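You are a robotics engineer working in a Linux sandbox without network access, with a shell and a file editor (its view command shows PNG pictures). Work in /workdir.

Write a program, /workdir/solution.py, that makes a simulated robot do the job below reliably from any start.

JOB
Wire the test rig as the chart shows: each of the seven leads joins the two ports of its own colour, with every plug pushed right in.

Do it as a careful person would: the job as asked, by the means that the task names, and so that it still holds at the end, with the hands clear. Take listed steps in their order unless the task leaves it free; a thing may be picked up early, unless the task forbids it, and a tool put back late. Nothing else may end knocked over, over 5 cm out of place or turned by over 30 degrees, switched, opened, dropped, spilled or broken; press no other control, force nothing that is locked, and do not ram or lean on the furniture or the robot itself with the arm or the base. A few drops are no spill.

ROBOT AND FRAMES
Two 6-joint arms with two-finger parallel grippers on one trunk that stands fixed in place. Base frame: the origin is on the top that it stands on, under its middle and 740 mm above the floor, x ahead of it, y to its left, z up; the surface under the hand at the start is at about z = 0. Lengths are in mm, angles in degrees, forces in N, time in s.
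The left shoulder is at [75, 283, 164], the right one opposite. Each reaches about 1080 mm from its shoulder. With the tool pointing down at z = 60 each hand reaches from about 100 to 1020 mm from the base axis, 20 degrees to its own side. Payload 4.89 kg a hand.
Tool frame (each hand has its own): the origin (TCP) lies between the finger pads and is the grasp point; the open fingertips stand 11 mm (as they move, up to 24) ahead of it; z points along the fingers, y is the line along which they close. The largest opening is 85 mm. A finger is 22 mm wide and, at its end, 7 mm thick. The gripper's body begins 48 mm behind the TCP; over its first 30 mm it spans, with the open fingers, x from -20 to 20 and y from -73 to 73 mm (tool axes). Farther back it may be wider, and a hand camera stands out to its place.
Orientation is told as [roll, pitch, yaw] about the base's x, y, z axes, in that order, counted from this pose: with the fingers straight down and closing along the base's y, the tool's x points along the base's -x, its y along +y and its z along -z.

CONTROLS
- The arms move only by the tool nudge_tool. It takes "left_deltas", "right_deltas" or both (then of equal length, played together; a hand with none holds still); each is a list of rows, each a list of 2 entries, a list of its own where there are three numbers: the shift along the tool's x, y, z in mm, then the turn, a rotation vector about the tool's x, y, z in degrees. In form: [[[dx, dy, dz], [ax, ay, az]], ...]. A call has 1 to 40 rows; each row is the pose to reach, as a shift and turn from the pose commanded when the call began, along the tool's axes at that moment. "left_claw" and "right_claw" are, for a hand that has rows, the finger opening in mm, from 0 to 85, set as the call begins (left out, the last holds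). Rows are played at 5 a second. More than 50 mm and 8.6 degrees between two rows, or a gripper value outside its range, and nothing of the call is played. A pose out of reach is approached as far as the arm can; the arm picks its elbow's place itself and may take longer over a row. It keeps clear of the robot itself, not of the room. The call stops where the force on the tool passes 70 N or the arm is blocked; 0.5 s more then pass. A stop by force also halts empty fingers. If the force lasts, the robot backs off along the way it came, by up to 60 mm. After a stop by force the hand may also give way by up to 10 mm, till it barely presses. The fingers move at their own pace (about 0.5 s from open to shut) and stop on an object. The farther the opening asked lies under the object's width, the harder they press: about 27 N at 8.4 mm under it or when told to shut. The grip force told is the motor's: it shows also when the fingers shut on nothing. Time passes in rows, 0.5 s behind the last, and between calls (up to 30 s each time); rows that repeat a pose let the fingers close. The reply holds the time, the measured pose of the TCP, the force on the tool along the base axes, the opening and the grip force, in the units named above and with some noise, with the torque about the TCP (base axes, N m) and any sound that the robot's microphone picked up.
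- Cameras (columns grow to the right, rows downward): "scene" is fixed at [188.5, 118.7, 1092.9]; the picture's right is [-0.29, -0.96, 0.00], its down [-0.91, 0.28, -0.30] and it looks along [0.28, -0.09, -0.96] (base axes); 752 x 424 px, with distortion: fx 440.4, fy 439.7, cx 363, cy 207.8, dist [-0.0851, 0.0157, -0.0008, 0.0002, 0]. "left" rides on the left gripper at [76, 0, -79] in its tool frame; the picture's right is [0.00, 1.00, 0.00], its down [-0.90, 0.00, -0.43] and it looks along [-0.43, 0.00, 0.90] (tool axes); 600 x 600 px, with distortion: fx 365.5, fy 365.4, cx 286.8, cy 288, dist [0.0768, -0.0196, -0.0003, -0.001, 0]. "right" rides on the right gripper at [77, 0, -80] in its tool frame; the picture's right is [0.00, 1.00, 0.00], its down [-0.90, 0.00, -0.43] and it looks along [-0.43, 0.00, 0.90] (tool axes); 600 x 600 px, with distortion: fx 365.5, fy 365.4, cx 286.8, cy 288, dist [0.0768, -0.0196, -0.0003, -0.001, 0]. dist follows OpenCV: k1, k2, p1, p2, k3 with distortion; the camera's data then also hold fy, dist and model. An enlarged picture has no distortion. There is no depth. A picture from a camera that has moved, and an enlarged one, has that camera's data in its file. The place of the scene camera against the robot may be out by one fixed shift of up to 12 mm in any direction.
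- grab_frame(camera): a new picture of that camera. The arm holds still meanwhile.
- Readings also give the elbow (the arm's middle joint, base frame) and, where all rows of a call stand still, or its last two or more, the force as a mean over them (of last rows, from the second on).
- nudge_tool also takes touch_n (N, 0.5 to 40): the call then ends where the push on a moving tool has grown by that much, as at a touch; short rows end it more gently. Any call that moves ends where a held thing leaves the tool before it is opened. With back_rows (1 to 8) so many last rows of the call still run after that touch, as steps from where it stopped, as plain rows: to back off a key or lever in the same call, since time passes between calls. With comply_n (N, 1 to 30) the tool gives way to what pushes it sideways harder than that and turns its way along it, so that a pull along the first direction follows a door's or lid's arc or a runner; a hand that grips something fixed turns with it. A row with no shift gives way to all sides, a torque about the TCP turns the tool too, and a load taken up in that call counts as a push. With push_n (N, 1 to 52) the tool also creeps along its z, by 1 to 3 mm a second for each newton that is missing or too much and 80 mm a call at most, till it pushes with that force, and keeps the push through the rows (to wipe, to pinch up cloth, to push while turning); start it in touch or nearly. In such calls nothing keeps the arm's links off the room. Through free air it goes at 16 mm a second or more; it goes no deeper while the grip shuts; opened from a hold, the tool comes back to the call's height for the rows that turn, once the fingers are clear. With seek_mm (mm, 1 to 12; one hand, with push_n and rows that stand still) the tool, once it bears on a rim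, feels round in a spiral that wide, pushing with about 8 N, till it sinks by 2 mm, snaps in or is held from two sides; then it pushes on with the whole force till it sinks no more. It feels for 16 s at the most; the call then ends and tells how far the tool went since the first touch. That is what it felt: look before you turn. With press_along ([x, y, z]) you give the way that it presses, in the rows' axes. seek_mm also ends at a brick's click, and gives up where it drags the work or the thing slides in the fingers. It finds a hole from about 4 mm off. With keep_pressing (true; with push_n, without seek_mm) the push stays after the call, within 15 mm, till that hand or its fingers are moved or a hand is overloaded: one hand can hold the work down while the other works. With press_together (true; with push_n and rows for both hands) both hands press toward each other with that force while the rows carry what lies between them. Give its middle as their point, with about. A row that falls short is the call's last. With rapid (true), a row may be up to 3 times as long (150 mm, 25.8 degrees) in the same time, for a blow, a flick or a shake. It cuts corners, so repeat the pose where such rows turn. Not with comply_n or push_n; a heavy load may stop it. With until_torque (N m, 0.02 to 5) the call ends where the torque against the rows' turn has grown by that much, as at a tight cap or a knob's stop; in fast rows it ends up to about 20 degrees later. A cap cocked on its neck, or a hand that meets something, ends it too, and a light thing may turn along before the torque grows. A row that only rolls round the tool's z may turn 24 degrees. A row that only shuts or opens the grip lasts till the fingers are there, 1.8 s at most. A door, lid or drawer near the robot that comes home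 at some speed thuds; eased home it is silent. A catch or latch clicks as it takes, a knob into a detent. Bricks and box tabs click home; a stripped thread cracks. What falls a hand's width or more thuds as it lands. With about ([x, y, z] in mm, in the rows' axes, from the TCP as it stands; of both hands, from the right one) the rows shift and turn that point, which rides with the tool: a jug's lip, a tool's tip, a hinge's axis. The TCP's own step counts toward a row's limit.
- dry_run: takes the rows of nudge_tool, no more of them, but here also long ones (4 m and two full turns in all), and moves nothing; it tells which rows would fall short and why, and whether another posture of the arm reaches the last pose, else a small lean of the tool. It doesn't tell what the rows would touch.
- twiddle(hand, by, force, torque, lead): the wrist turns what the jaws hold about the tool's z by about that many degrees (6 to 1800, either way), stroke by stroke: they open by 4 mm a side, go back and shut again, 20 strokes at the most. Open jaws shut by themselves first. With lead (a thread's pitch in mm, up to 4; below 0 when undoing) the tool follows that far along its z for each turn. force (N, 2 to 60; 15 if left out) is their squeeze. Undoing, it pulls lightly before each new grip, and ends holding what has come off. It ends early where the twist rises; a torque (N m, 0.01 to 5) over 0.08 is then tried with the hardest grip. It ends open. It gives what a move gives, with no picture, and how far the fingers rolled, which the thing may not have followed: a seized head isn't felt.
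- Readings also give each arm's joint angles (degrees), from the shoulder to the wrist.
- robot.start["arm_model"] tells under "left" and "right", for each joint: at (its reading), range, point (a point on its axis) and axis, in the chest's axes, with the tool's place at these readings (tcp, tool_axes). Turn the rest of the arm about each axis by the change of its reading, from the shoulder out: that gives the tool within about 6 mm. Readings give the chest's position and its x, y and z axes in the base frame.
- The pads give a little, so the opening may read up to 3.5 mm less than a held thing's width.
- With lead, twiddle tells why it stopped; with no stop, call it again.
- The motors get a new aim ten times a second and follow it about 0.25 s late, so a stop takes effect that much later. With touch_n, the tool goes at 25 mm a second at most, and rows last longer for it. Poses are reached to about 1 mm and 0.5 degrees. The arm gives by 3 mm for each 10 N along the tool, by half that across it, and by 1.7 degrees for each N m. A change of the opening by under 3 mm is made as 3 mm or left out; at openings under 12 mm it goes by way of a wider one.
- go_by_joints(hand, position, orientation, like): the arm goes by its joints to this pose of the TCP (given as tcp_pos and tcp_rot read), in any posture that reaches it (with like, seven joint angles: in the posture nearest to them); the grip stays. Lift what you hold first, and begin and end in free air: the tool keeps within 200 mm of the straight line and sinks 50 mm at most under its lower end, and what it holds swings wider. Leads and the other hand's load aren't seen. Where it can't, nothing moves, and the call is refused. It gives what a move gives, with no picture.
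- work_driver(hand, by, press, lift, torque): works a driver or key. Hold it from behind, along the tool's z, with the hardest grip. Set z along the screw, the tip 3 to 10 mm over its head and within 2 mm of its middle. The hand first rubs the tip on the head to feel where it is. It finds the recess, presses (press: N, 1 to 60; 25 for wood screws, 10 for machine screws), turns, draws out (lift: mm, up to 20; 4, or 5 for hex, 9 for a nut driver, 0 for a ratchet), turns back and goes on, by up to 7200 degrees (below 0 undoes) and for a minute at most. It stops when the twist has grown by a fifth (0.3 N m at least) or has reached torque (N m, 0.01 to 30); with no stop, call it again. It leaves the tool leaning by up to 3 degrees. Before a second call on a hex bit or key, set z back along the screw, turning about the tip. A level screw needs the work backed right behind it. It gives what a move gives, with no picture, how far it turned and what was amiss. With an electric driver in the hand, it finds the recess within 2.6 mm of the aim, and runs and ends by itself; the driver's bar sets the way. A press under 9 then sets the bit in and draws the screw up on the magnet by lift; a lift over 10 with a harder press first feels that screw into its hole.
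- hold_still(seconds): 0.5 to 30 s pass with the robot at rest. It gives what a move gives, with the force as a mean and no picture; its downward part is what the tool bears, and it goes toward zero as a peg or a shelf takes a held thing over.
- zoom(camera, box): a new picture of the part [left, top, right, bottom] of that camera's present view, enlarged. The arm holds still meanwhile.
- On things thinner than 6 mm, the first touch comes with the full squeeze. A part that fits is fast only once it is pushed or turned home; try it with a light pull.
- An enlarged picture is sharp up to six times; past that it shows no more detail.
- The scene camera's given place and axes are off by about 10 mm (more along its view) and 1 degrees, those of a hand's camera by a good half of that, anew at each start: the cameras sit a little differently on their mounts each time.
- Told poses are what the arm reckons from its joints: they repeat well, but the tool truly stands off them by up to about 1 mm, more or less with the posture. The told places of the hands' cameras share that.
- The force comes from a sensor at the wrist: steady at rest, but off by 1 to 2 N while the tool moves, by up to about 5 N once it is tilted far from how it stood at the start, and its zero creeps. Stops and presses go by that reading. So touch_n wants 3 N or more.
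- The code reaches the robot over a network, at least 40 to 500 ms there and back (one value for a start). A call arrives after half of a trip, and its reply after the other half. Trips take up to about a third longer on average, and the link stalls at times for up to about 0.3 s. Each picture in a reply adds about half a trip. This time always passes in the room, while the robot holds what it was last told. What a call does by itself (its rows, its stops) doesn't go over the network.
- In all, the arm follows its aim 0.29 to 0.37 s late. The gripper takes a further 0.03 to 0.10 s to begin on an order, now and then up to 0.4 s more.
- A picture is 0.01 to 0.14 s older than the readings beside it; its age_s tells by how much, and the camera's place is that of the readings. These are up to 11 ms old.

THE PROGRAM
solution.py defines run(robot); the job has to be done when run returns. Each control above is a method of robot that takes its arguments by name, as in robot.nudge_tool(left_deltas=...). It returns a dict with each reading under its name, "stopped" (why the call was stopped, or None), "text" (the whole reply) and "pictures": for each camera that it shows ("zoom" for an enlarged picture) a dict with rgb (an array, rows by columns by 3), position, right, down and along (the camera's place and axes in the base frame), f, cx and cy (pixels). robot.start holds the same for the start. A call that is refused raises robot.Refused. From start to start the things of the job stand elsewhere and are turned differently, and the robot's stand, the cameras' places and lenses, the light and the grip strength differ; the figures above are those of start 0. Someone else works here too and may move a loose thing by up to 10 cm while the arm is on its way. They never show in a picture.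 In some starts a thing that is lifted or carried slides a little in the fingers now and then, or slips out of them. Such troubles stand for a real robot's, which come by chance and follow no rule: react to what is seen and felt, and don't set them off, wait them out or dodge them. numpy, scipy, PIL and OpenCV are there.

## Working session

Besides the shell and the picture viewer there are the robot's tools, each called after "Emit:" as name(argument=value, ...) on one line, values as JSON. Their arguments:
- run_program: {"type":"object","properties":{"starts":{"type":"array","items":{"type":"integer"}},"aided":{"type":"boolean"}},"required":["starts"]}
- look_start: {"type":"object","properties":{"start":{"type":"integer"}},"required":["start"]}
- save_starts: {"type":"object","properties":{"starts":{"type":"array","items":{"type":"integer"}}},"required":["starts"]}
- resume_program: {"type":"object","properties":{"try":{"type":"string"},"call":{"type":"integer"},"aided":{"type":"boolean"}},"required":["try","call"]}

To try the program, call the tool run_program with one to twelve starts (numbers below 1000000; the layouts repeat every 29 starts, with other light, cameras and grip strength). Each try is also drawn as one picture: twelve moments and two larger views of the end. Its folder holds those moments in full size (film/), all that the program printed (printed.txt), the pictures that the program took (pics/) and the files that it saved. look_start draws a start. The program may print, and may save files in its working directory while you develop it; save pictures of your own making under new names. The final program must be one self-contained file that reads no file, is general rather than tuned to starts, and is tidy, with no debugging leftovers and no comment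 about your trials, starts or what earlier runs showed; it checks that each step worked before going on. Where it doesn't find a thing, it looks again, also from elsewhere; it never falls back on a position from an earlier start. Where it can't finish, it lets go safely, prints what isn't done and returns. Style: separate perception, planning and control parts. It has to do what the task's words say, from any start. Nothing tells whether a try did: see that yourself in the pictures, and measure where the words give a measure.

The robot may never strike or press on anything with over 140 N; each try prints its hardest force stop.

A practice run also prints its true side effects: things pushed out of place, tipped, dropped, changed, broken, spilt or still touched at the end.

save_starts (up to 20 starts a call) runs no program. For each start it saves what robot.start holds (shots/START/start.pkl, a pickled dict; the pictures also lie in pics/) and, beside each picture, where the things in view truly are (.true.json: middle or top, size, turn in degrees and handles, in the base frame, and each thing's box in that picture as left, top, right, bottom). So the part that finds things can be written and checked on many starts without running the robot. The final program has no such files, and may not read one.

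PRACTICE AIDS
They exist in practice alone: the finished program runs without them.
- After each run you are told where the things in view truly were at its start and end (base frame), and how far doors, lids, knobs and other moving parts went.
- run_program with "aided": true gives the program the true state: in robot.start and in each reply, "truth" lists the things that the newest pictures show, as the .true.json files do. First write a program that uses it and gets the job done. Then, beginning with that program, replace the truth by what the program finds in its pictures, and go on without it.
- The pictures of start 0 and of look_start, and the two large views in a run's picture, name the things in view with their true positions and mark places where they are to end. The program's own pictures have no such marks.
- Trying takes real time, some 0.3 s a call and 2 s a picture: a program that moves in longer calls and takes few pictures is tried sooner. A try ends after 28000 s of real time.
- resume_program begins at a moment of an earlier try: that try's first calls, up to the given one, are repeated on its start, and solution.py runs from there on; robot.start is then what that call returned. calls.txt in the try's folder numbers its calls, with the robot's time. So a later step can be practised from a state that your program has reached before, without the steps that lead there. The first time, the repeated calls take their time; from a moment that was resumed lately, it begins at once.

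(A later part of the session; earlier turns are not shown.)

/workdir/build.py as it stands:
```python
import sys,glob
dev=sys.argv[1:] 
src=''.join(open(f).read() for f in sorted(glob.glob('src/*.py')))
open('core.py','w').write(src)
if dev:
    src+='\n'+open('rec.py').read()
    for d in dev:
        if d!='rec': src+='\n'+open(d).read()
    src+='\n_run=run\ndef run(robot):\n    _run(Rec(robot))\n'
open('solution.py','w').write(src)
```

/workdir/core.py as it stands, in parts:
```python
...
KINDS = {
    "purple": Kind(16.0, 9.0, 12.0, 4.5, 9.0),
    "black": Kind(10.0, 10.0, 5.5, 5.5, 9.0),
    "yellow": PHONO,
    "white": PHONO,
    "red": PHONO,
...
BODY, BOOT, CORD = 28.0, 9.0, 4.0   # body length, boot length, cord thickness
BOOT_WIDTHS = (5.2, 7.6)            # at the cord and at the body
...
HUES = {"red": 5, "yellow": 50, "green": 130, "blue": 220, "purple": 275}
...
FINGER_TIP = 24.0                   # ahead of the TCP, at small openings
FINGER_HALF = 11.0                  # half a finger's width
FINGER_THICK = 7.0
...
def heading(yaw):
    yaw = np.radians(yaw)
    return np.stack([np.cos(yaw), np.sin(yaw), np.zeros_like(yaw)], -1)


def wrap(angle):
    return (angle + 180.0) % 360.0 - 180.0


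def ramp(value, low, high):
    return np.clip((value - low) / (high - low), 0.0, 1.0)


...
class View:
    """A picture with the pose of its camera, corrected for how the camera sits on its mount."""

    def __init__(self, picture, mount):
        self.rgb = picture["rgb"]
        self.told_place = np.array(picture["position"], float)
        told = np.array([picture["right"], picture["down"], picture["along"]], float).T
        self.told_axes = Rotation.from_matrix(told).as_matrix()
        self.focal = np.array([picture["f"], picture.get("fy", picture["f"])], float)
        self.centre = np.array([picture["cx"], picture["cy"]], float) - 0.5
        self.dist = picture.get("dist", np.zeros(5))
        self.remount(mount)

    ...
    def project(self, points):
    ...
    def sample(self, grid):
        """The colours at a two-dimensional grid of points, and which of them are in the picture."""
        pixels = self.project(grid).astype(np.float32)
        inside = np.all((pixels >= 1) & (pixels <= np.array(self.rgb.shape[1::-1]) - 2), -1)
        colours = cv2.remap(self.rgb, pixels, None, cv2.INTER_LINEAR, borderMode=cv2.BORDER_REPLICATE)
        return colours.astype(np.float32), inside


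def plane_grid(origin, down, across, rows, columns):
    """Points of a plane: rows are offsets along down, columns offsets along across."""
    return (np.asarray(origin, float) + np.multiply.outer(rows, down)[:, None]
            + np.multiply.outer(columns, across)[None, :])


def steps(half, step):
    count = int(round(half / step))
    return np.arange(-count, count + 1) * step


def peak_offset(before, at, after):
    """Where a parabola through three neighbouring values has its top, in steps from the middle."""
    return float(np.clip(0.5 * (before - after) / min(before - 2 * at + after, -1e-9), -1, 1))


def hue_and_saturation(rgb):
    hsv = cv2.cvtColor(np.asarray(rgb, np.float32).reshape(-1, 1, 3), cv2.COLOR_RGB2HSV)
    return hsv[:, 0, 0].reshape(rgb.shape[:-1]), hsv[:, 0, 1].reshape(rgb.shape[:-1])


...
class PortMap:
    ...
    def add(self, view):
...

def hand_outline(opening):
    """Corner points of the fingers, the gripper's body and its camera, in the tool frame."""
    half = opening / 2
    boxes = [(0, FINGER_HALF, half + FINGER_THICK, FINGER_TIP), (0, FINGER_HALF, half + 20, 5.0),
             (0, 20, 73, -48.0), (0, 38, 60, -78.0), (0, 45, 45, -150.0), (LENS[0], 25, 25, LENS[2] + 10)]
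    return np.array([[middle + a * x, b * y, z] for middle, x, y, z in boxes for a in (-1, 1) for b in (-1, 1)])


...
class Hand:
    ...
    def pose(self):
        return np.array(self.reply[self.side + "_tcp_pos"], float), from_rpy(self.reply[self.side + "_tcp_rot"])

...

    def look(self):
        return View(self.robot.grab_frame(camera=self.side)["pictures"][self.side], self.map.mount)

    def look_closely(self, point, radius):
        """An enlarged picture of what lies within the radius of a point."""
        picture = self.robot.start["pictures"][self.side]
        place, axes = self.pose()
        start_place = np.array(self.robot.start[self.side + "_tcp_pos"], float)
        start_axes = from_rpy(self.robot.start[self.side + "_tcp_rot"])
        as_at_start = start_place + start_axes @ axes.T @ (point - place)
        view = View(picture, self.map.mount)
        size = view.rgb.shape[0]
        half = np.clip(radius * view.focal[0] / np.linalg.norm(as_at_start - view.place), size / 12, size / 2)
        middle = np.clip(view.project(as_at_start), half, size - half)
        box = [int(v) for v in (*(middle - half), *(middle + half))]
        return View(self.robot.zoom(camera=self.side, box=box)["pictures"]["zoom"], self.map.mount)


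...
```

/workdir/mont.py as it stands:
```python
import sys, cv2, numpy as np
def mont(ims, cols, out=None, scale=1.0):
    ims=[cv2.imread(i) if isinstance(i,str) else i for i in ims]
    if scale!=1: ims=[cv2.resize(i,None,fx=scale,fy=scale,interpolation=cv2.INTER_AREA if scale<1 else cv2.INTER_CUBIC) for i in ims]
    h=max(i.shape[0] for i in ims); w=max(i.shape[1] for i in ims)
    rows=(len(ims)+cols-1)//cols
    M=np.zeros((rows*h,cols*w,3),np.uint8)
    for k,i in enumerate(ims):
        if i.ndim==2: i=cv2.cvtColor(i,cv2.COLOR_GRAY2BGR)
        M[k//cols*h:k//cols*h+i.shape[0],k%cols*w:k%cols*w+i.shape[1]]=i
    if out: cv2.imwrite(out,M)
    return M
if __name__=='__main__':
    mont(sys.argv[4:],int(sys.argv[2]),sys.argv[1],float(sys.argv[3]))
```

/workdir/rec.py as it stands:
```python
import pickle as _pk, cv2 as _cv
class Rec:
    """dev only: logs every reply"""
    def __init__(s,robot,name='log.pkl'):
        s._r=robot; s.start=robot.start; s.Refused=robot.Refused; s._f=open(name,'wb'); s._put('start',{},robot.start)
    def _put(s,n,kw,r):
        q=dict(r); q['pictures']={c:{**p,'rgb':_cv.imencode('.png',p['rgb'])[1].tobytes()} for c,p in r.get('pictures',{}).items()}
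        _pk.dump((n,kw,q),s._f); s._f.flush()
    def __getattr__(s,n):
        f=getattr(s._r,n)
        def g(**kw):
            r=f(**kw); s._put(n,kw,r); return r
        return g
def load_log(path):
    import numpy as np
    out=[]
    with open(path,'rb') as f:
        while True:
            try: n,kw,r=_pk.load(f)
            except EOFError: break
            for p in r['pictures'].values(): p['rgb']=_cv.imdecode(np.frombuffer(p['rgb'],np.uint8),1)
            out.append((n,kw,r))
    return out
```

View /workdir/v/a.png

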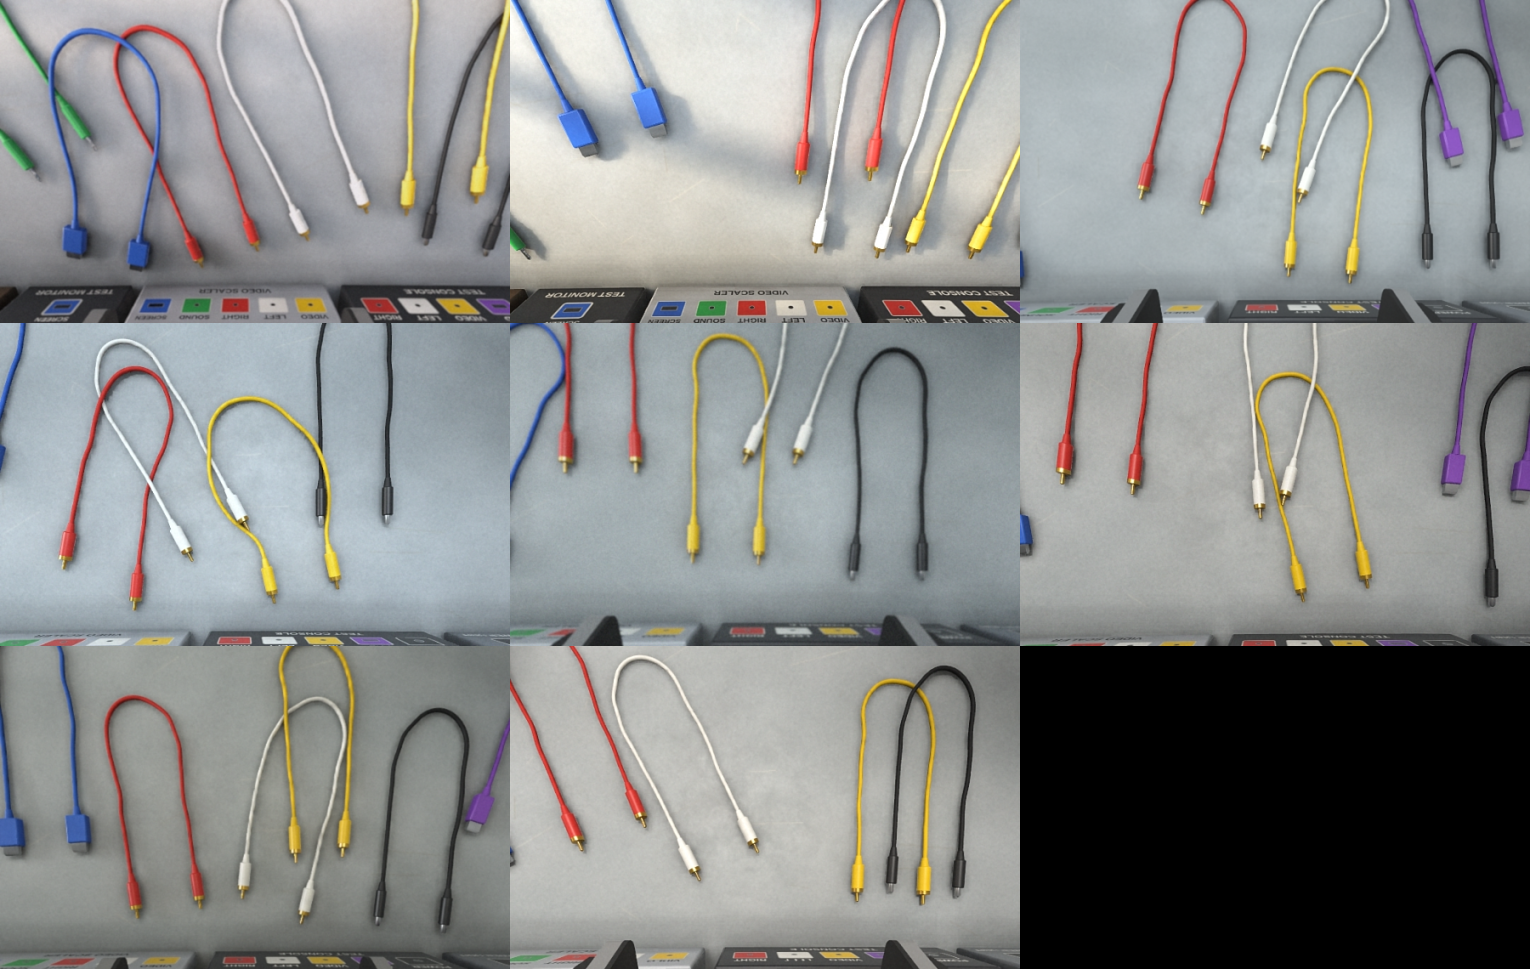

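```bash
cd /workdir && cat > src/30_table.py <<'E'
# =============================================================================
# Perception: the leads on the table
# =============================================================================

@dataclass(eq=False)
class Plug:
    """A plug: the middle of its body's front end, and the direction in which it points."""
    colour: str
    front: np.ndarray
    yaw: float
    score: float = 1.0

    @property
    def kind(self):
        return KINDS[self.colour]

    def at(self, ahead):
        return self.front + ahead * heading(self.yaw)


def lead_colours(image, valid):
    """How much each cell of a top view looks like each lead, going by the table's colour round it."""
    rows, columns = image.shape[:2]
    nearest = ndimage.distance_transform_edt(~valid, return_distances=False, return_indices=True)
    filled = np.where(valid[..., None], image, cv2.blur(image, (9, 9))[tuple(nearest)])
    padded = np.pad(filled.astype(np.uint8), ((30, 30), (30, 30), (0, 0)), mode="reflect")
    table = cv2.medianBlur(padded, 61)[30:30 + rows, 30:30 + columns].astype(np.float32) + 4.0
    ratio = (cv2.GaussianBlur(image, (0, 0), 0.5) + 4.0) / table
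    hue, saturation = hue_and_saturation(ratio)
    coloured = ramp(saturation, 0.22, 0.45)
    turns = np.abs(wrap(hue[..., None] - np.array(list(HUES.values()))))
    shares = {name: coloured * ramp(ratio.max(2), 0.35, 0.5) * (turns.argmin(2) == index)
              for index, name in enumerate(HUES)}
    rise = np.minimum(0.22, 0.55 * (259.0 / table.max(2) - 1.0) + 0.02)
    shares["white"] = (1 - coloured) * ramp((ratio.mean(2) - 1.0) / rise, 0.35, 1.0)
    shares["black"] = (1 - sum(shares.values())) * ramp(-ratio.mean(2), -0.72, -0.52)
    return {name: (share * valid).astype(np.float32) for name, share in shares.items()}


def plug_template(kind, width):
    """Weights over a plug's surroundings, in mm cells: plus on its colour, minus where that ends."""
    along, across = np.meshgrid(np.arange(-48.0, 22.0), np.abs(steps(width / 2 + 4.0, 1.0)), indexing="ij")
    half = np.select([along > -kind.collar, along > -BODY, along > -BODY - BOOT],
                     [-9.0, width / 2, np.mean(BOOT_WIDTHS) / 2], CORD / 2)
    weights = np.clip(2 * (half - across), -1, 1)
    weights[along < -BODY - BOOT] *= 0.5 * (across < 6)[along < -BODY - BOOT]
    weights[(along > -kind.collar) & (along <= 0) & (across < width / 2 + 1)] = 0.0
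    weights[(along > 0) & (along <= kind.pin_length) & (across < 2.5)] = 0.0
    weights[(along > 5) & (across > 2.5)] = 0.0
    return weights.astype(np.float32)


class TopView:
    """A level plane, pieced together from pictures, each cell from the camera most nearly above it."""

    def __init__(self, views, corner, far_corner, height=4.0):
        self.origin = np.array([corner[0], corner[1], height])
        counts = np.subtract(far_corner[:2], corner[:2]).astype(int)
        grid = plane_grid(self.origin, heading(0.0), heading(90.0), *map(np.arange, counts))
        self.shares = {name: np.zeros(counts, np.float32) for name in KINDS}
        slant = np.full(counts, np.inf)
        for view in views:
            image, inside = view.sample(grid)
            valid = inside & ~view.behind_fingers(grid)
            if not valid.any():
                continue
            part = ndimage.find_objects(valid.astype(np.uint8))[0]
            offset = np.linalg.norm(grid[part][..., :2] - view.place[:2], axis=2)
            better = valid[part] & (offset < slant[part])
            slant[part][better] = offset[better]
            for name, share in lead_colours(image[part], valid[part]).items():
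                self.shares[name][part][better] = share[better]
        self.seen = np.isfinite(slant).astype(np.float32)
        self.taken = np.minimum(sum(self.shares.values()), 1.0)

    def read(self, layer, points):
        """The values of a layer at a two-dimensional grid of points."""
        cells = (points[..., 1::-1] - self.origin[1::-1]).astype(np.float32)
        return cv2.remap(layer, cells, None, cv2.INTER_LINEAR)

    def evidence(self, colour):
        """Plus one for the colour, minus one for the bare table, zero where something may cover it."""
        return self.shares[colour] - (1.0 - self.taken) * self.seen

    def match(self, colour, middle, yaws, reach, width=None):
        """The plug that fits best with its body near a point."""
        kind = KINDS[colour]
        template = plug_template(kind, width or kind.width)
        evidence = self.evidence(colour)
        along = np.arange(-48.0 - reach, 22.0 + reach) + BODY / 2
        across = steps(template.shape[1] // 2 + reach, 1.0)
        fits = np.array([cv2.matchTemplate(
            self.read(evidence, plane_grid(middle, heading(yaw), heading(yaw + 90.0), along, across)),
            template, cv2.TM_CCORR) for yaw in yaws]) / np.abs(template).sum()
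        i, j, k = np.add(np.unravel_index(fits[1:-1, 1:-1, 1:-1].argmax(), np.subtract(fits.shape, 2)), 1)
        yaw = yaws[i] + (yaws[1] - yaws[0]) * peak_offset(*fits[i - 1:i + 2, j, k])
        front = (middle + (j - reach + BODY / 2 + peak_offset(*fits[i, j - 1:j + 2, k])) * heading(yaw)
                 + (k - reach + peak_offset(*fits[i, j, k - 1:k + 2])) * heading(yaw + 90.0))
        return Plug(colour, np.array([*front[:2], kind.height / 2]), float(wrap(yaw)), float(fits[i, j, k]))

    def refine(self, plug, reach=4):
        return self.match(plug.colour, plug.at(-BODY / 2), plug.yaw + steps(10, 2.0), reach)

    def plugs(self, colour):
        """The plugs of a colour that lie on this plane, the clearest first."""
        thick = cv2.GaussianBlur(self.shares[colour], (0, 0), 4.0)
        rows, columns = np.nonzero((thick == ndimage.maximum_filter(thick, 17)) & (thick > 0.48))
        strongest = np.argsort(-thick[rows, columns])[:12]
        found = [self.refine(self.match(colour, self.origin + [rows[i], columns[i], 0.0], steps(190, 10.0), 11))
                 for i in strongest]
        plugs = []
        for plug in sorted(found, key=lambda plug: -plug.score):
            if plug.score > 0.5 and all(np.linalg.norm(plug.at(-14) - other.at(-14)) > 9 for other in plugs):
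                plugs.append(plug)
        return plugs

    def trace_cord(self, plug, length, step=4.0):
        """Points along the cord behind a plug, each with the direction that leads to the plug."""
        evidence = cv2.GaussianBlur(self.evidence(plug.colour), (0, 0), 1.0)
        point, yaw, trace = plug.at(-BODY - BOOT), plug.yaw, []
        bends = steps(30, 3.0)
        for _ in range(int(length / step)):
            rays = point - heading(yaw + bends)[:, None] * np.arange(2.0, 15.0, 2.0)[None, :, None]
            fits = self.read(evidence, rays).mean(1)
            best = np.argmax(fits - 0.2 * (bends / 30) ** 2)
            if fits[best] < -0.3:
                break
            yaw += bends[best]
            point = point - step * heading(yaw)
            trace.append((point, yaw))
        return trace


E
python3 - <<'E'
p='/workdir/src/20_view.py'; s=open(p).read()
s=s.replace('''    def __init__(self, picture, mount):
        self.rgb = picture["rgb"]
''','''    def __init__(self, picture, mount, fingers=()):
        self.rgb = picture["rgb"]
        self.fingers = fingers
''')
s=s.replace('''        return colours.astype(np.float32), inside

''','''        return colours.astype(np.float32), inside

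    def behind_fingers(self, grid):
        mask = np.zeros(self.rgb.shape[:2], np.uint8)
        for corners in self.fingers:
            cv2.fillConvexPoly(mask, cv2.convexHull(self.project(corners).astype(np.int32)), 1)
        return cv2.remap(mask, self.project(grid).astype(np.float32), None, cv2.INTER_NEAREST) > 0

''')
open(p,'w').write(s)
p='/workdir/src/60_control.py'; s=open(p).read()
s=s.replace('''    def look(self):
        return View(self.robot.grab_frame(camera=self.side)["pictures"][self.side], self.map.mount)
''','''    def view_of(self, picture):
        place, axes = self.pose()
        fingers = [place + finger_outline(self.opening, sign) @ axes.T for sign in (-1, 1)]
        return View(picture, self.map.mount, fingers)

    def look(self):
        return self.view_of(self.robot.grab_frame(camera=self.side)["pictures"][self.side])
''')
s=s.replace('''View(self.robot.zoom(camera=self.side, box=box)["pictures"]["zoom"], self.map.mount)''','''self.view_of(self.robot.zoom(camera=self.side, box=box)["pictures"]["zoom"])''')
open(p,'w').write(s)
p='/workdir/src/40_room.py'; s=open(p).read()
s=s.replace('''def hand_outline(opening):''','''def finger_outline(opening, sign):
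    """Corner points of one finger with its links, in the tool frame."""
    inner = opening / 2 - 0.5
    levels = [(FINGER_HALF + 1, FINGER_THICK + 2, FINGER_TIP + 1), (FINGER_HALF + 4, 24.0, 5.0), (20.0, 45.0, -40.0)]
    return np.array([[a * x, sign * y, z] for x, thick, z in levels for a in (-1, 1) for y in (inner, inner + thick)])


def hand_outline(opening):''')
open(p,'w').write(s)
E
python3 build.py rec; cat > t4.py <<'E'
import numpy as np, time, pickle
from core import *
from mont import mont
S=pickle.load(open('v/surveys.pkl','rb'))
COL={'purple':(200,60,160),'black':(0,0,0),'yellow':(0,220,240),'white':(255,255,255),'red':(0,0,230),'blue':(230,80,0),'green':(0,170,0)}
def draw(T,plugs=(),k=1):
    im=np.full(T.seen.shape+(3,),120.,np.float32)*(0.6+0.4*T.seen[...,None])
    for c,s in T.shares.items(): im+=s[...,None]*(np.array(COL[c])-120)
    im=cv2.resize(np.clip(im,0,255).astype(np.uint8),None,fx=k,fy=k,interpolation=cv2.INTER_LINEAR)
    P=lambda p:tuple(np.round(((p-T.origin)[1::-1]+0.5)*k-0.5).astype(int))
    for p in plugs:
        n=heading(p.yaw+90)*p.kind.width/2
        cv2.polylines(im,[np.array([P(p.front+n),P(p.at(9)),P(p.front-n),P(p.at(-28)-n),P(p.at(-28)+n)])],True,(255,255,0),1)
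        for q,_ in T.trace_cord(p,100): cv2.circle(im,P(q),0,(255,255,0),-1)
    return np.ascontiguousarray(im[::-1,::-1])
if __name__=='__main__':
  ims=[]
  for d,(face,V) in S.items():
    views=[View(pic,m) for side,pic,m,_ in V]
    t=time.time(); T=TopView(views,(face-340,-520),(face-12,560)); t1=time.time()-t
    pl=[p for c in KINDS for p in T.plugs(c)]
    tr=[x for v in V for x in (v[3] or []) if 'plug' in x['name']]
    out=[]
    for p in pl:
        c=p.at((p.kind.pin_length-37)/2); m=[x for x in tr if x['name'].startswith(p.colour) and np.linalg.norm(np.array(x['centre'])-c)<12]
        out.append('%s %.2f'%(p.colour[:3],p.score)+(' (%.0f,%.0f,%.0f)'%(*(c-m[0]['centre'])[:2],wrap(p.yaw-90-m[0]['yaw'])) if m else ''))
    print(d[5:],len(pl),'%.1f %.1f'%(t1,time.time()-t),'; '.join(out))
    ims.append(cv2.resize(draw(T,pl),None,fx=0.74,fy=0.74,interpolation=cv2.INTER_AREA))
  mont(ims,2,'v/a.png')
E
python3 t4.py
```

```text
010_start23 17 1.6 2.4 pur 0.86; pur 0.84; bla 0.90; bla 0.89; bla 0.55; yel 0.88; yel 0.87; yel 0.53; whi 0.94; whi 0.76; red 0.89; red 0.77; red 0.61; blu 0.83; blu 0.74; gre 0.88; gre 0.82
010_start7 19 1.3 2.4 pur 0.80; pur 0.73; bla 0.74; bla 0.67; bla 0.63; bla 0.54; bla 0.50; yel 0.82; yel 0.78; whi 0.85; whi 0.75; whi 0.70; whi 0.67; red 0.92; red 0.85; blu 0.92; blu 0.87; gre 0.72; gre 0.69
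011_start10 18 1.4 2.8 pur 0.56 (-3,-0,1); bla 0.91 (-1,1,1); bla 0.86 (-1,1,1); bla 0.57; yel 0.92 (-1,-0,1); yel 0.86 (-1,1,-0); yel 0.62; yel 0.60; yel 0.58; yel 0.57; whi 0.85 (-3,-1,-1); whi 0.75 (-3,0,0); red 0.92 (-2,-0,-1); red 0.92 (-1,1,1); blu 0.88; blu 0.87; gre 0.89; gre 0.88
011_start17 21 1.8 2.7 pur 0.90 (-1,1,1); pur 0.86 (-1,1,1); bla 0.78 (-2,2,4); bla 0.65 (-2,1,-1); yel 0.92 (-0,1,-1); yel 0.90 (-1,1,-1); yel 0.64; yel 0.62; yel 0.61; yel 0.60; yel 0.59; yel 0.54; whi 0.92 (-1,0,0); whi 0.77 (-3,1,2); red 0.93 (-1,-1,1); red 0.92 (-0,0,1); red 0.58; blu 0.87; blu 0.84; gre 0.89; gre 0.86
011_start2 18 0.7 1.2 pur 0.91 (-0,-1,1); pur 0.90 (-1,-1,1); bla 0.89 (-1,0,1); bla 0.87 (-1,1,2); bla 0.58; yel 0.92 (0,-0,0); yel 0.91 (-0,-1,1); yel 0.62; yel 0.58; yel 0.56; whi 0.89 (-2,-1,-1); whi 0.72 (-3,-2,-1); red 0.93 (-1,-0,-0); red 0.90 (-2,-1,-0); blu 0.91; blu 0.81; gre 0.88; gre 0.88
011_start24 20 0.7 1.2 pur 0.55 (-2,-0,-0); pur 0.54 (-2,-0,-0); bla 0.96 (-1,-0,-0); bla 0.92 (-0,-0,0); bla 0.69; yel 0.92 (-0,-1,-1); yel 0.88 (-0,0,-0); yel 0.62; yel 0.60; yel 0.59; yel 0.58; yel 0.58; whi 0.86 (-1,-1,0); whi 0.74 (1,-2,-1); red 0.92 (-2,1,-1); red 0.87 (-3,0,-1); blu 0.91; blu 0.90; gre 0.92; gre 0.87
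011_start26 25 0.7 1.5 pur 0.88 (-1,0,0); pur 0.62 (-2,0,2); bla 0.88 (-1,1,5); bla 0.86 (-1,1,5); bla 0.68; bla 0.66; bla 0.66; yel 0.88 (-1,-0,-1); yel 0.85 (-1,0,-1); yel 0.65; yel 0.64; yel 0.63; yel 0.63; yel 0.63; yel 0.62; yel 0.61; yel 0.58; whi 0.94 (-1,-1,1); whi 0.93 (-1,-1,-0); red 0.94 (0,0,1); red 0.93 (-2,-0,1); blu 0.92; blu 0.89; gre 0.84; gre 0.84
011_start5 20 0.7 1.3 pur 0.94 (-0,1,0); pur 0.82 (-1,1,0); bla 0.88 (-1,-0,0); bla 0.77; bla 0.77 (0,1,3); bla 0.67; bla 0.66; yel 0.87 (-0,1,0); yel 0.82 (0,-0,0); yel 0.65; yel 0.62; yel 0.60; whi 0.84 (-0,1,-1); whi 0.82 (0,1,-0); red 0.94 (-1,-1,0); red 0.93 (-1,0,-0); blu 0.92; blu 0.87; gre 0.91; gre 0.88
```

View /workdir/v/a.png

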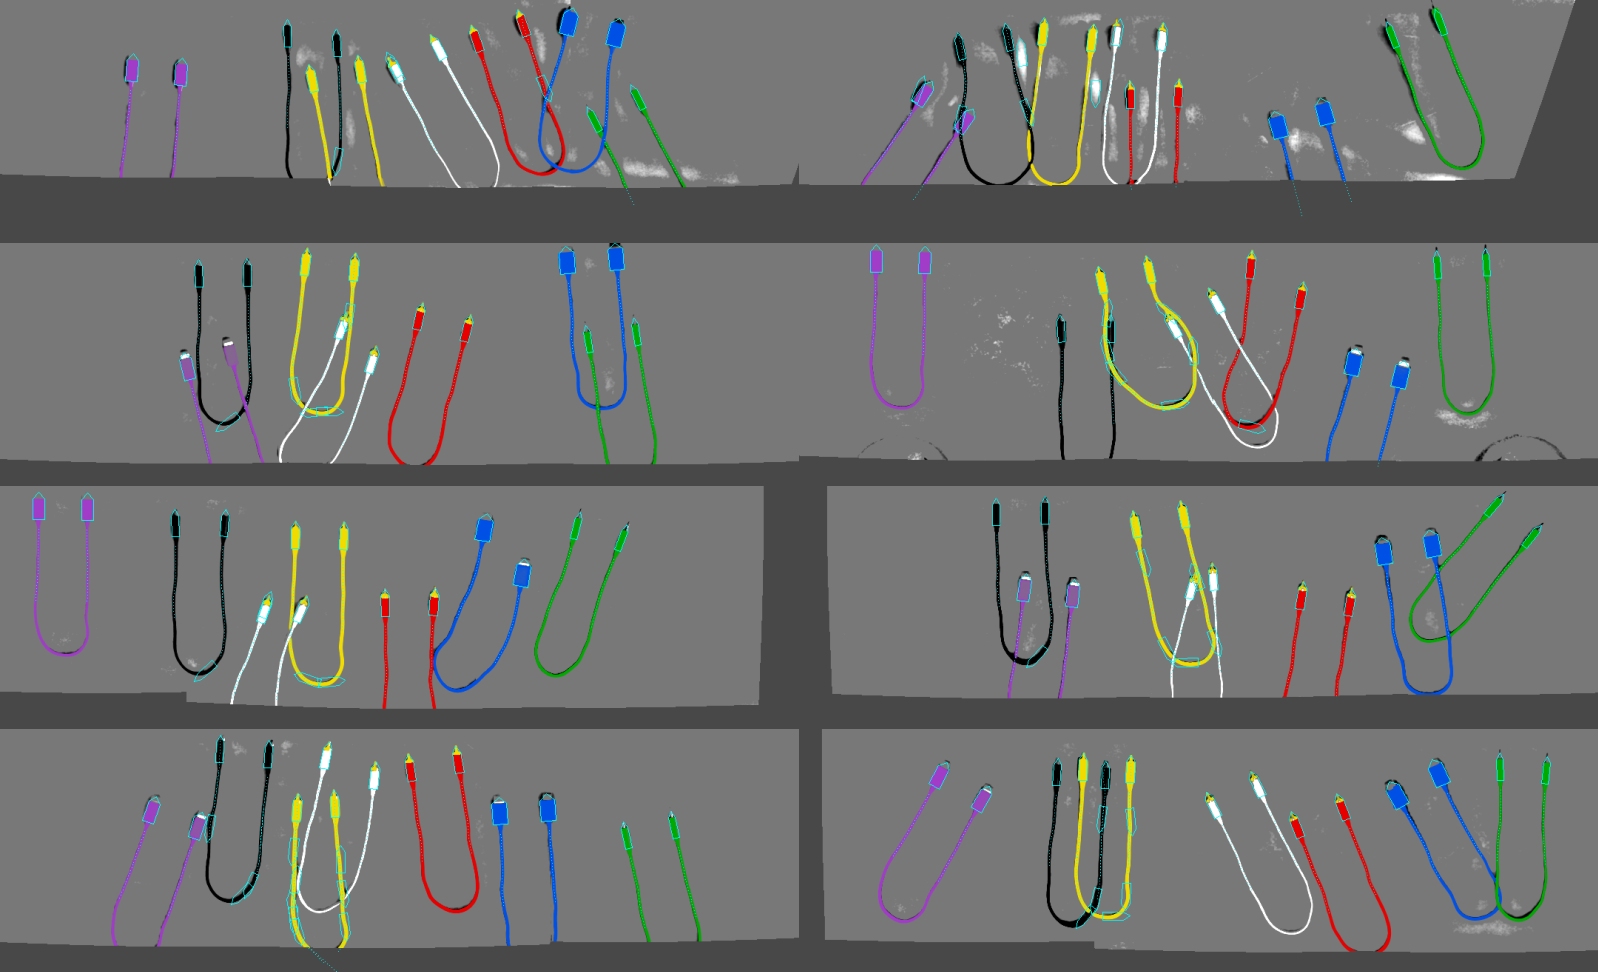

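```bash
cd /workdir && cat > t5.py <<'E'
import numpy as np, pickle
from core import *
S=pickle.load(open('v/surveys.pkl','rb'))
np.set_printoptions(linewidth=250,precision=2,suppress=True)
for d,(face,V) in S.items():
    views=[View(pic,m) for side,pic,m,_ in V]
    T=TopView(views,(face-340,-520),(face-12,560))
    print(d[5:])
    for c in ('black','white','purple','green'):
        if c in('purple','green') and 'start7' not in d and 'start23' not in d: continue
        p=T.plugs(c)[0]
        v=min(views,key=lambda v:np.linalg.norm(v.place[:2]-p.front[:2]))
        for a in (-14,-60):
            q=p.at(a) if a>-30 else T.trace_cord(p,24)[-1][0]
            im,_=v.sample(plane_grid(q,heading(p.yaw),heading(p.yaw+90),steps(3,1),steps(18,1.5)))
            print('  ',c[:3],' '.join('%3d'%x for x in im.mean((0,2))))
E
python3 t5.py
```

```text
010_start23
   bla 144 142 139 135 133 127 122 119  97  66  57  48  42  37  39  64  76  85  97 106 112 117 119 121 124
   bla 109 115 117 117 117 118 116 110 104 100  93  69  38  64  94  98 106 112 117 121 125 127 128 129 130
   whi 140 141 142 144 141 134 126 119 152 222 232 231 228 219 202 180 149 102 105 116 123 127 133 133 136
   whi 153 155 157 160 159 156 155 154 149 143 135 186 229 202 146 132 135 139 145 148 148 149 151 154 155
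   pur 142 140 137 131 123 113 128 161 125 123 123 123 122 122 123 124 118  90  72  82  98 112 122 127 131
   pur 164 163 161 158 157 153 149 146 137 129 127 147 121  87 103 108 117 125 131 136 137 140 142 144 145
   gre 182 182 181 180 178 173 166 158 149 146 132 125 116 100  85 102 112 123 132 140 147 152 157 161 165
   gre 187 186 186 188 187 186 184 180 173 163 154 142 121  96 128 137 146 155 162 167 173 176 178 180 180
010_start7
   bla 114 122 128 125 121 119 113 111  82  48  48  44  41  37  46  73  72  77  85  92  97 100 103 104 106
   bla 144 155 170 178 182 183 177 172 166 157 153  68  41  60 109 113 120 127 133 143 160 172 179 182 183
   whi 204 203 201 199 197 195 184 173 190 254 254 254 254 254 248 200 173 108 115 120 128 133 136 138 141
   whi 173 170 168 168 168 165 164 160 152 148 146 251 248 167 143 145 149 152 154 156 155 157 160 163 169
   pur 177 174 172 165 160 156 171 165 144 144 143 144 143 143 143 145 110  86  62  76  93 108 119 125 132
   pur 185 184 185 184 183 180 176 174 169 163 161 166 121  83 112 118 131 141 146 152 157 161 168 175 180
   gre 186 188 189 186 184 180 175 169 159 156 138 122 104  85  73  79  76  83  94 104 113 119 123 128 135
   gre 195 196 199 200 201 200 199 193 190 184 177 157 103  65 104 112 124 133 145 166 183 197 203 207 207
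011_start10
   bla 185 182 179 176 174 171 166 159 152  81  96  77  74  49  44  78 116 129 153 166 173 179 182 184 186
   bla 200 202 200 201 201 199 197 195 190 181 180  77  58  70 154 169 182 189 193 194 194 194 195 196 196
   whi 185 183 180 177 178 178 175 171 165 213 252 251 251 244 231 214 190 139 141 151 163 173 181 184 184
   whi 190 190 190 190 190 188 185 182 175 169 165 191 246 214 144 141 151 160 169 172 172 173 173 173 172
011_start17
   bla 210 209 209 204 196 191 187 172 117 106 134  89  54  51  60 101 125 160 184 199 210 214 217 219 219
   bla 213 214 213 214 213 212 209 207 201 194 197  92  62  42 145 165 182 194 203 207 210 211 210 207 210
   whi 189 188 186 185 182 179 176 168 164 239 250 250 251 251 247 235 201 134 148 162 173 180 184 189 189
   whi 158 133 107 105 116 146 160 166 167 165 163 195 251 235 160 159 166 174 180 181 182 184 185 188 188
011_start2
   bla 158 152 148 147 144 136 127 113  93  69  90  78  73  59  42  78 118 128 136 142 147 148 150 149 150
   bla 174 175 174 169 168 167 160 157 149 139 121  75  51  83 135 146 151 156 161 161 161 160 161 161 159
   whi 160 159 160 156 155 156 150 144 153 210 231 232 231 225 210 192 165 125 121 133 145 152 159 162 164
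   whi 145 146 149 147 147 148 147 143 136 133 131 181 211 172 121 115 124 133 139 141 143 144 145 144 146
011_start24
   bla 159 156 154 151 149 145 140 130 122  45  46  50  67  44  36  49 119 125 133 143 150 154 154 157 158
   bla 172 172 172 171 168 167 164 158 157 153 155  37  47  35 147 144 153 160 163 165 168 167 168 167 167
   whi 170 168 165 158 156 154 150 144 141 204 224 231 240 230 218 196 147 133 136 147 150 147 143 123 134
   whi 176 176 174 173 173 171 167 166 161 158 153 176 231 186 131 141 141 144 134 134 153 127 156 160 164
011_start26
   bla 139 136 133 129 123 118 114  99 117  58  48  38  34  33  50  56  74  94 105 115 121 123 127 130 130
   bla 147 146 145 146 147 147 144 142 134 127 120  69  35  43  92 105 116 129 137 142 143 143 144 145 145
   whi 131 129 128 125 118 113 104  95 154 208 216 202 194 181 170 158 107  90  98 107 114 119 121 122 123
   whi  95 100 106 114 122 127 128 127 118 111 107 162 197 157 109 109 116 121 125 128 128 130 129 130 130
011_start5
   bla 163 163 161 162 161 160 160 153 143  48  55  85  69  43  37  59 101 130 150 159 167 171 175 177 178
   bla 179 182 181 181 183 183 179 175 171 166 168  66  53  41 123 155 167 177 183 188 191 194 194 194 192
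   whi 180 181 180 179 173 164 157 149 202 236 247 252 253 245 230 189 140 149 162 170 175 178 181 183 184
   whi 177 180 185 185 182 182 180 177 172 169 163 236 241 173 155 164 173 180 186 186 185 185 185 185 185
```

```bash
cd /workdir && python3 - <<'E'
p='src/30_table.py'; s=open(p).read()
i=s.index('    hue, saturation = hue_and_saturation(ratio)'); j=s.index('class TopView')
s=s[:i]+'''    hue, saturation = hue_and_saturation(ratio)
    chroma = saturation * np.sqrt(ratio.max(2))
    nearest_hue = np.abs(wrap(hue[..., None] - np.array(list(HUES.values())))).argmin(2)
    shares = {name: blobs(chroma * (nearest_hue == index), 0.19, 0.27) for index, name in enumerate(HUES)}
    grey = 1.0 - np.minimum(sum(shares.values()), 1.0)
    light = ratio.mean(2)
    headroom = np.clip(256.0 / table.mean(2) - 1.0, 0.06, 0.3)
    shares["white"] = blobs(grey * np.maximum(light - 1.0, 0.0) / headroom, 0.55, 0.75, 0.2)
    dark = grey * (1.0 - light)
    shares["black"] = cv2.morphologyEx(ramp(dark, 0.38, 0.52) * ramp(cv2.dilate(dark, disc(5)), 0.56, 0.64),
                                       cv2.MORPH_CLOSE, disc(2))
    return {name: (share * valid).astype(np.float32) for name, share in shares.items()}


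def plug_template(kind, width):
    """Weights over a plug's surroundings, in mm cells: plus on its colour, minus where that ends."""
    along, across = np.meshgrid(np.arange(-48.0, 22.0), np.abs(steps(width / 2 + 4.0, 1.0)), indexing="ij")
    body = (along > -BODY) & (along < -kind.collar)
    behind = along < -BODY
    regions = ((1.0, body & (across < 2.5)),
               (2.0, body & (across > 2.5) & (across < width / 2 - 0.2)),
               (0.5, behind & (across < 2.5)),
               (-1.0, body & (across > width / 2 + 0.2)),
               (-0.7, behind & (across > 3.5) & (across < width / 2 + 1)),
               (-0.7, (along > 0) & (along < 6) & (across > 2.5) & (across < width / 2 + 1)),
               (-0.7, (along > kind.pin_length + 1) & (across < 2.5)))
    weights = sum(weight * region / region.sum() for weight, region in regions)
    return (weights / np.abs(weights).sum()).astype(np.float32)


'''+s[j:]
s=s.replace('''def lead_colours(''','''def disc(radius):
    return cv2.getStructuringElement(cv2.MORPH_ELLIPSE, (2 * radius + 1,) * 2)


def blobs(strength, low, high, edge=0.35):
    """The patches whose peak strength lies above low to high, each out to where it has faded."""
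    peak = cv2.dilate(strength.astype(np.float32), disc(3)) + 1e-6
    return ramp(strength / peak, edge, edge + 0.3) * ramp(peak, low, high)


def lead_colours(''')
s=s.replace("for yaw in yaws]) / np.abs(template).sum()","for yaw in yaws])")
s=s.replace("(thick > 0.48)","(thick > 0.42)").replace("plug.score > 0.5 ","plug.score > 0.4 ")
open(p,'w').write(s)
E
python3 build.py rec; python3 t4.py
```

```text
010_start23 16 0.9 1.9 pur 0.96; pur 0.96; bla 0.84; bla 0.77; yel 0.94; yel 0.93; yel 0.46; yel 0.43; whi 0.91; whi 0.77; red 0.93; red 0.91; blu 0.90; blu 0.83; gre 0.91; gre 0.85
010_start7 19 0.7 1.5 pur 0.95; pur 0.81; bla 0.86; bla 0.84; bla 0.53; bla 0.43; yel 0.90; yel 0.89; whi 0.82; whi 0.76; whi 0.71; whi 0.62; whi 0.60; red 0.94; red 0.73; blu 0.95; blu 0.95; gre 0.91; gre 0.80
011_start10 20 1.0 2.6 pur 0.91 (-1,-1,1); pur 0.89 (-2,-1,0); bla 0.92 (-1,1,1); bla 0.89 (0,1,1); yel 0.94 (0,-0,0); yel 0.88 (-0,0,-0); yel 0.54; yel 0.50; yel 0.50; yel 0.47; yel 0.40; whi 0.82 (-2,-1,-0); whi 0.77 (-2,-0,2); whi 0.43; red 0.94 (-0,0,0); red 0.94 (-0,-1,0); blu 0.86; blu 0.85; gre 0.93; gre 0.93
011_start17 22 0.8 2.7 pur 0.88 (-1,1,1); pur 0.81 (-0,1,1); bla 0.81 (-1,3,5); bla 0.80 (-1,1,-1); yel 0.94 (-0,1,-1); yel 0.94 (-0,1,-0); yel 0.52; yel 0.48; yel 0.47; yel 0.47; yel 0.45; yel 0.45; yel 0.41; whi 0.91 (-0,0,-0); whi 0.74 (-2,1,2); red 0.94 (-0,-1,0); red 0.90 (0,-0,-0); red 0.42; blu 0.90; blu 0.88; gre 0.87; gre 0.81
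011_start2 22 0.7 2.0 pur 0.94 (-0,-1,1); pur 0.91 (1,-1,1); bla 0.88 (-0,1,2); bla 0.64 (-0,0,1); bla 0.42; yel 0.95 (1,-0,0); yel 0.94 (1,-1,0); yel 0.52; yel 0.51; yel 0.49; yel 0.44; yel 0.43; yel 0.42; whi 0.84 (-1,-1,-1); whi 0.74 (-2,-2,-0); red 0.93 (-0,-0,-0); red 0.92 (-1,-1,1); blu 0.94; blu 0.92; gre 0.92; gre 0.90; gre 0.41
011_start24 21 0.6 1.5 pur 0.92 (-1,-0,-1); pur 0.91 (-0,-1,-2); bla 0.97 (0,-0,-1); bla 0.96 (1,-0,-0); bla 0.58; bla 0.44; yel 0.95 (1,0,0); yel 0.94 (0,-1,-0); yel 0.51; yel 0.50; yel 0.50; yel 0.44; yel 0.44; whi 0.81 (-1,-1,-1); whi 0.66 (-0,-1,-3); red 0.93 (-1,1,-0); red 0.91 (-1,-0,-0); blu 0.96; blu 0.95; gre 0.93; gre 0.92
011_start26 22 0.6 1.7 pur 0.97 (-1,-0,-0); pur 0.92 (-1,-1,-0); bla 0.90 (-0,1,5); bla 0.66 (-1,1,2); bla 0.46; bla 0.41; yel 0.92 (-0,-0,-0); yel 0.91 (-1,0,0); yel 0.49; yel 0.49; yel 0.46; yel 0.45; yel 0.44; yel 0.40; whi 0.92 (-0,-1,1); whi 0.90 (-1,-1,1); red 0.95 (1,0,0); red 0.94 (-1,-1,1); blu 0.94; blu 0.93; gre 0.92; gre 0.92
011_start5 23 0.7 2.0 pur 0.96 (0,0,0); pur 0.95 (0,0,0); bla 0.95 (0,-0,2); bla 0.87 (1,1,3); bla 0.60; bla 0.57; bla 0.55; yel 0.93 (0,1,-0); yel 0.91 (2,-1,-0); yel 0.48; yel 0.48; yel 0.43; yel 0.41; whi 0.76 (-0,1,0); whi 0.76 (-1,1,0); red 0.93 (-0,-0,0); red 0.93 (-0,1,0); blu 0.95; blu 0.95; gre 0.92; gre 0.90; gre 0.52; gre 0.47
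```

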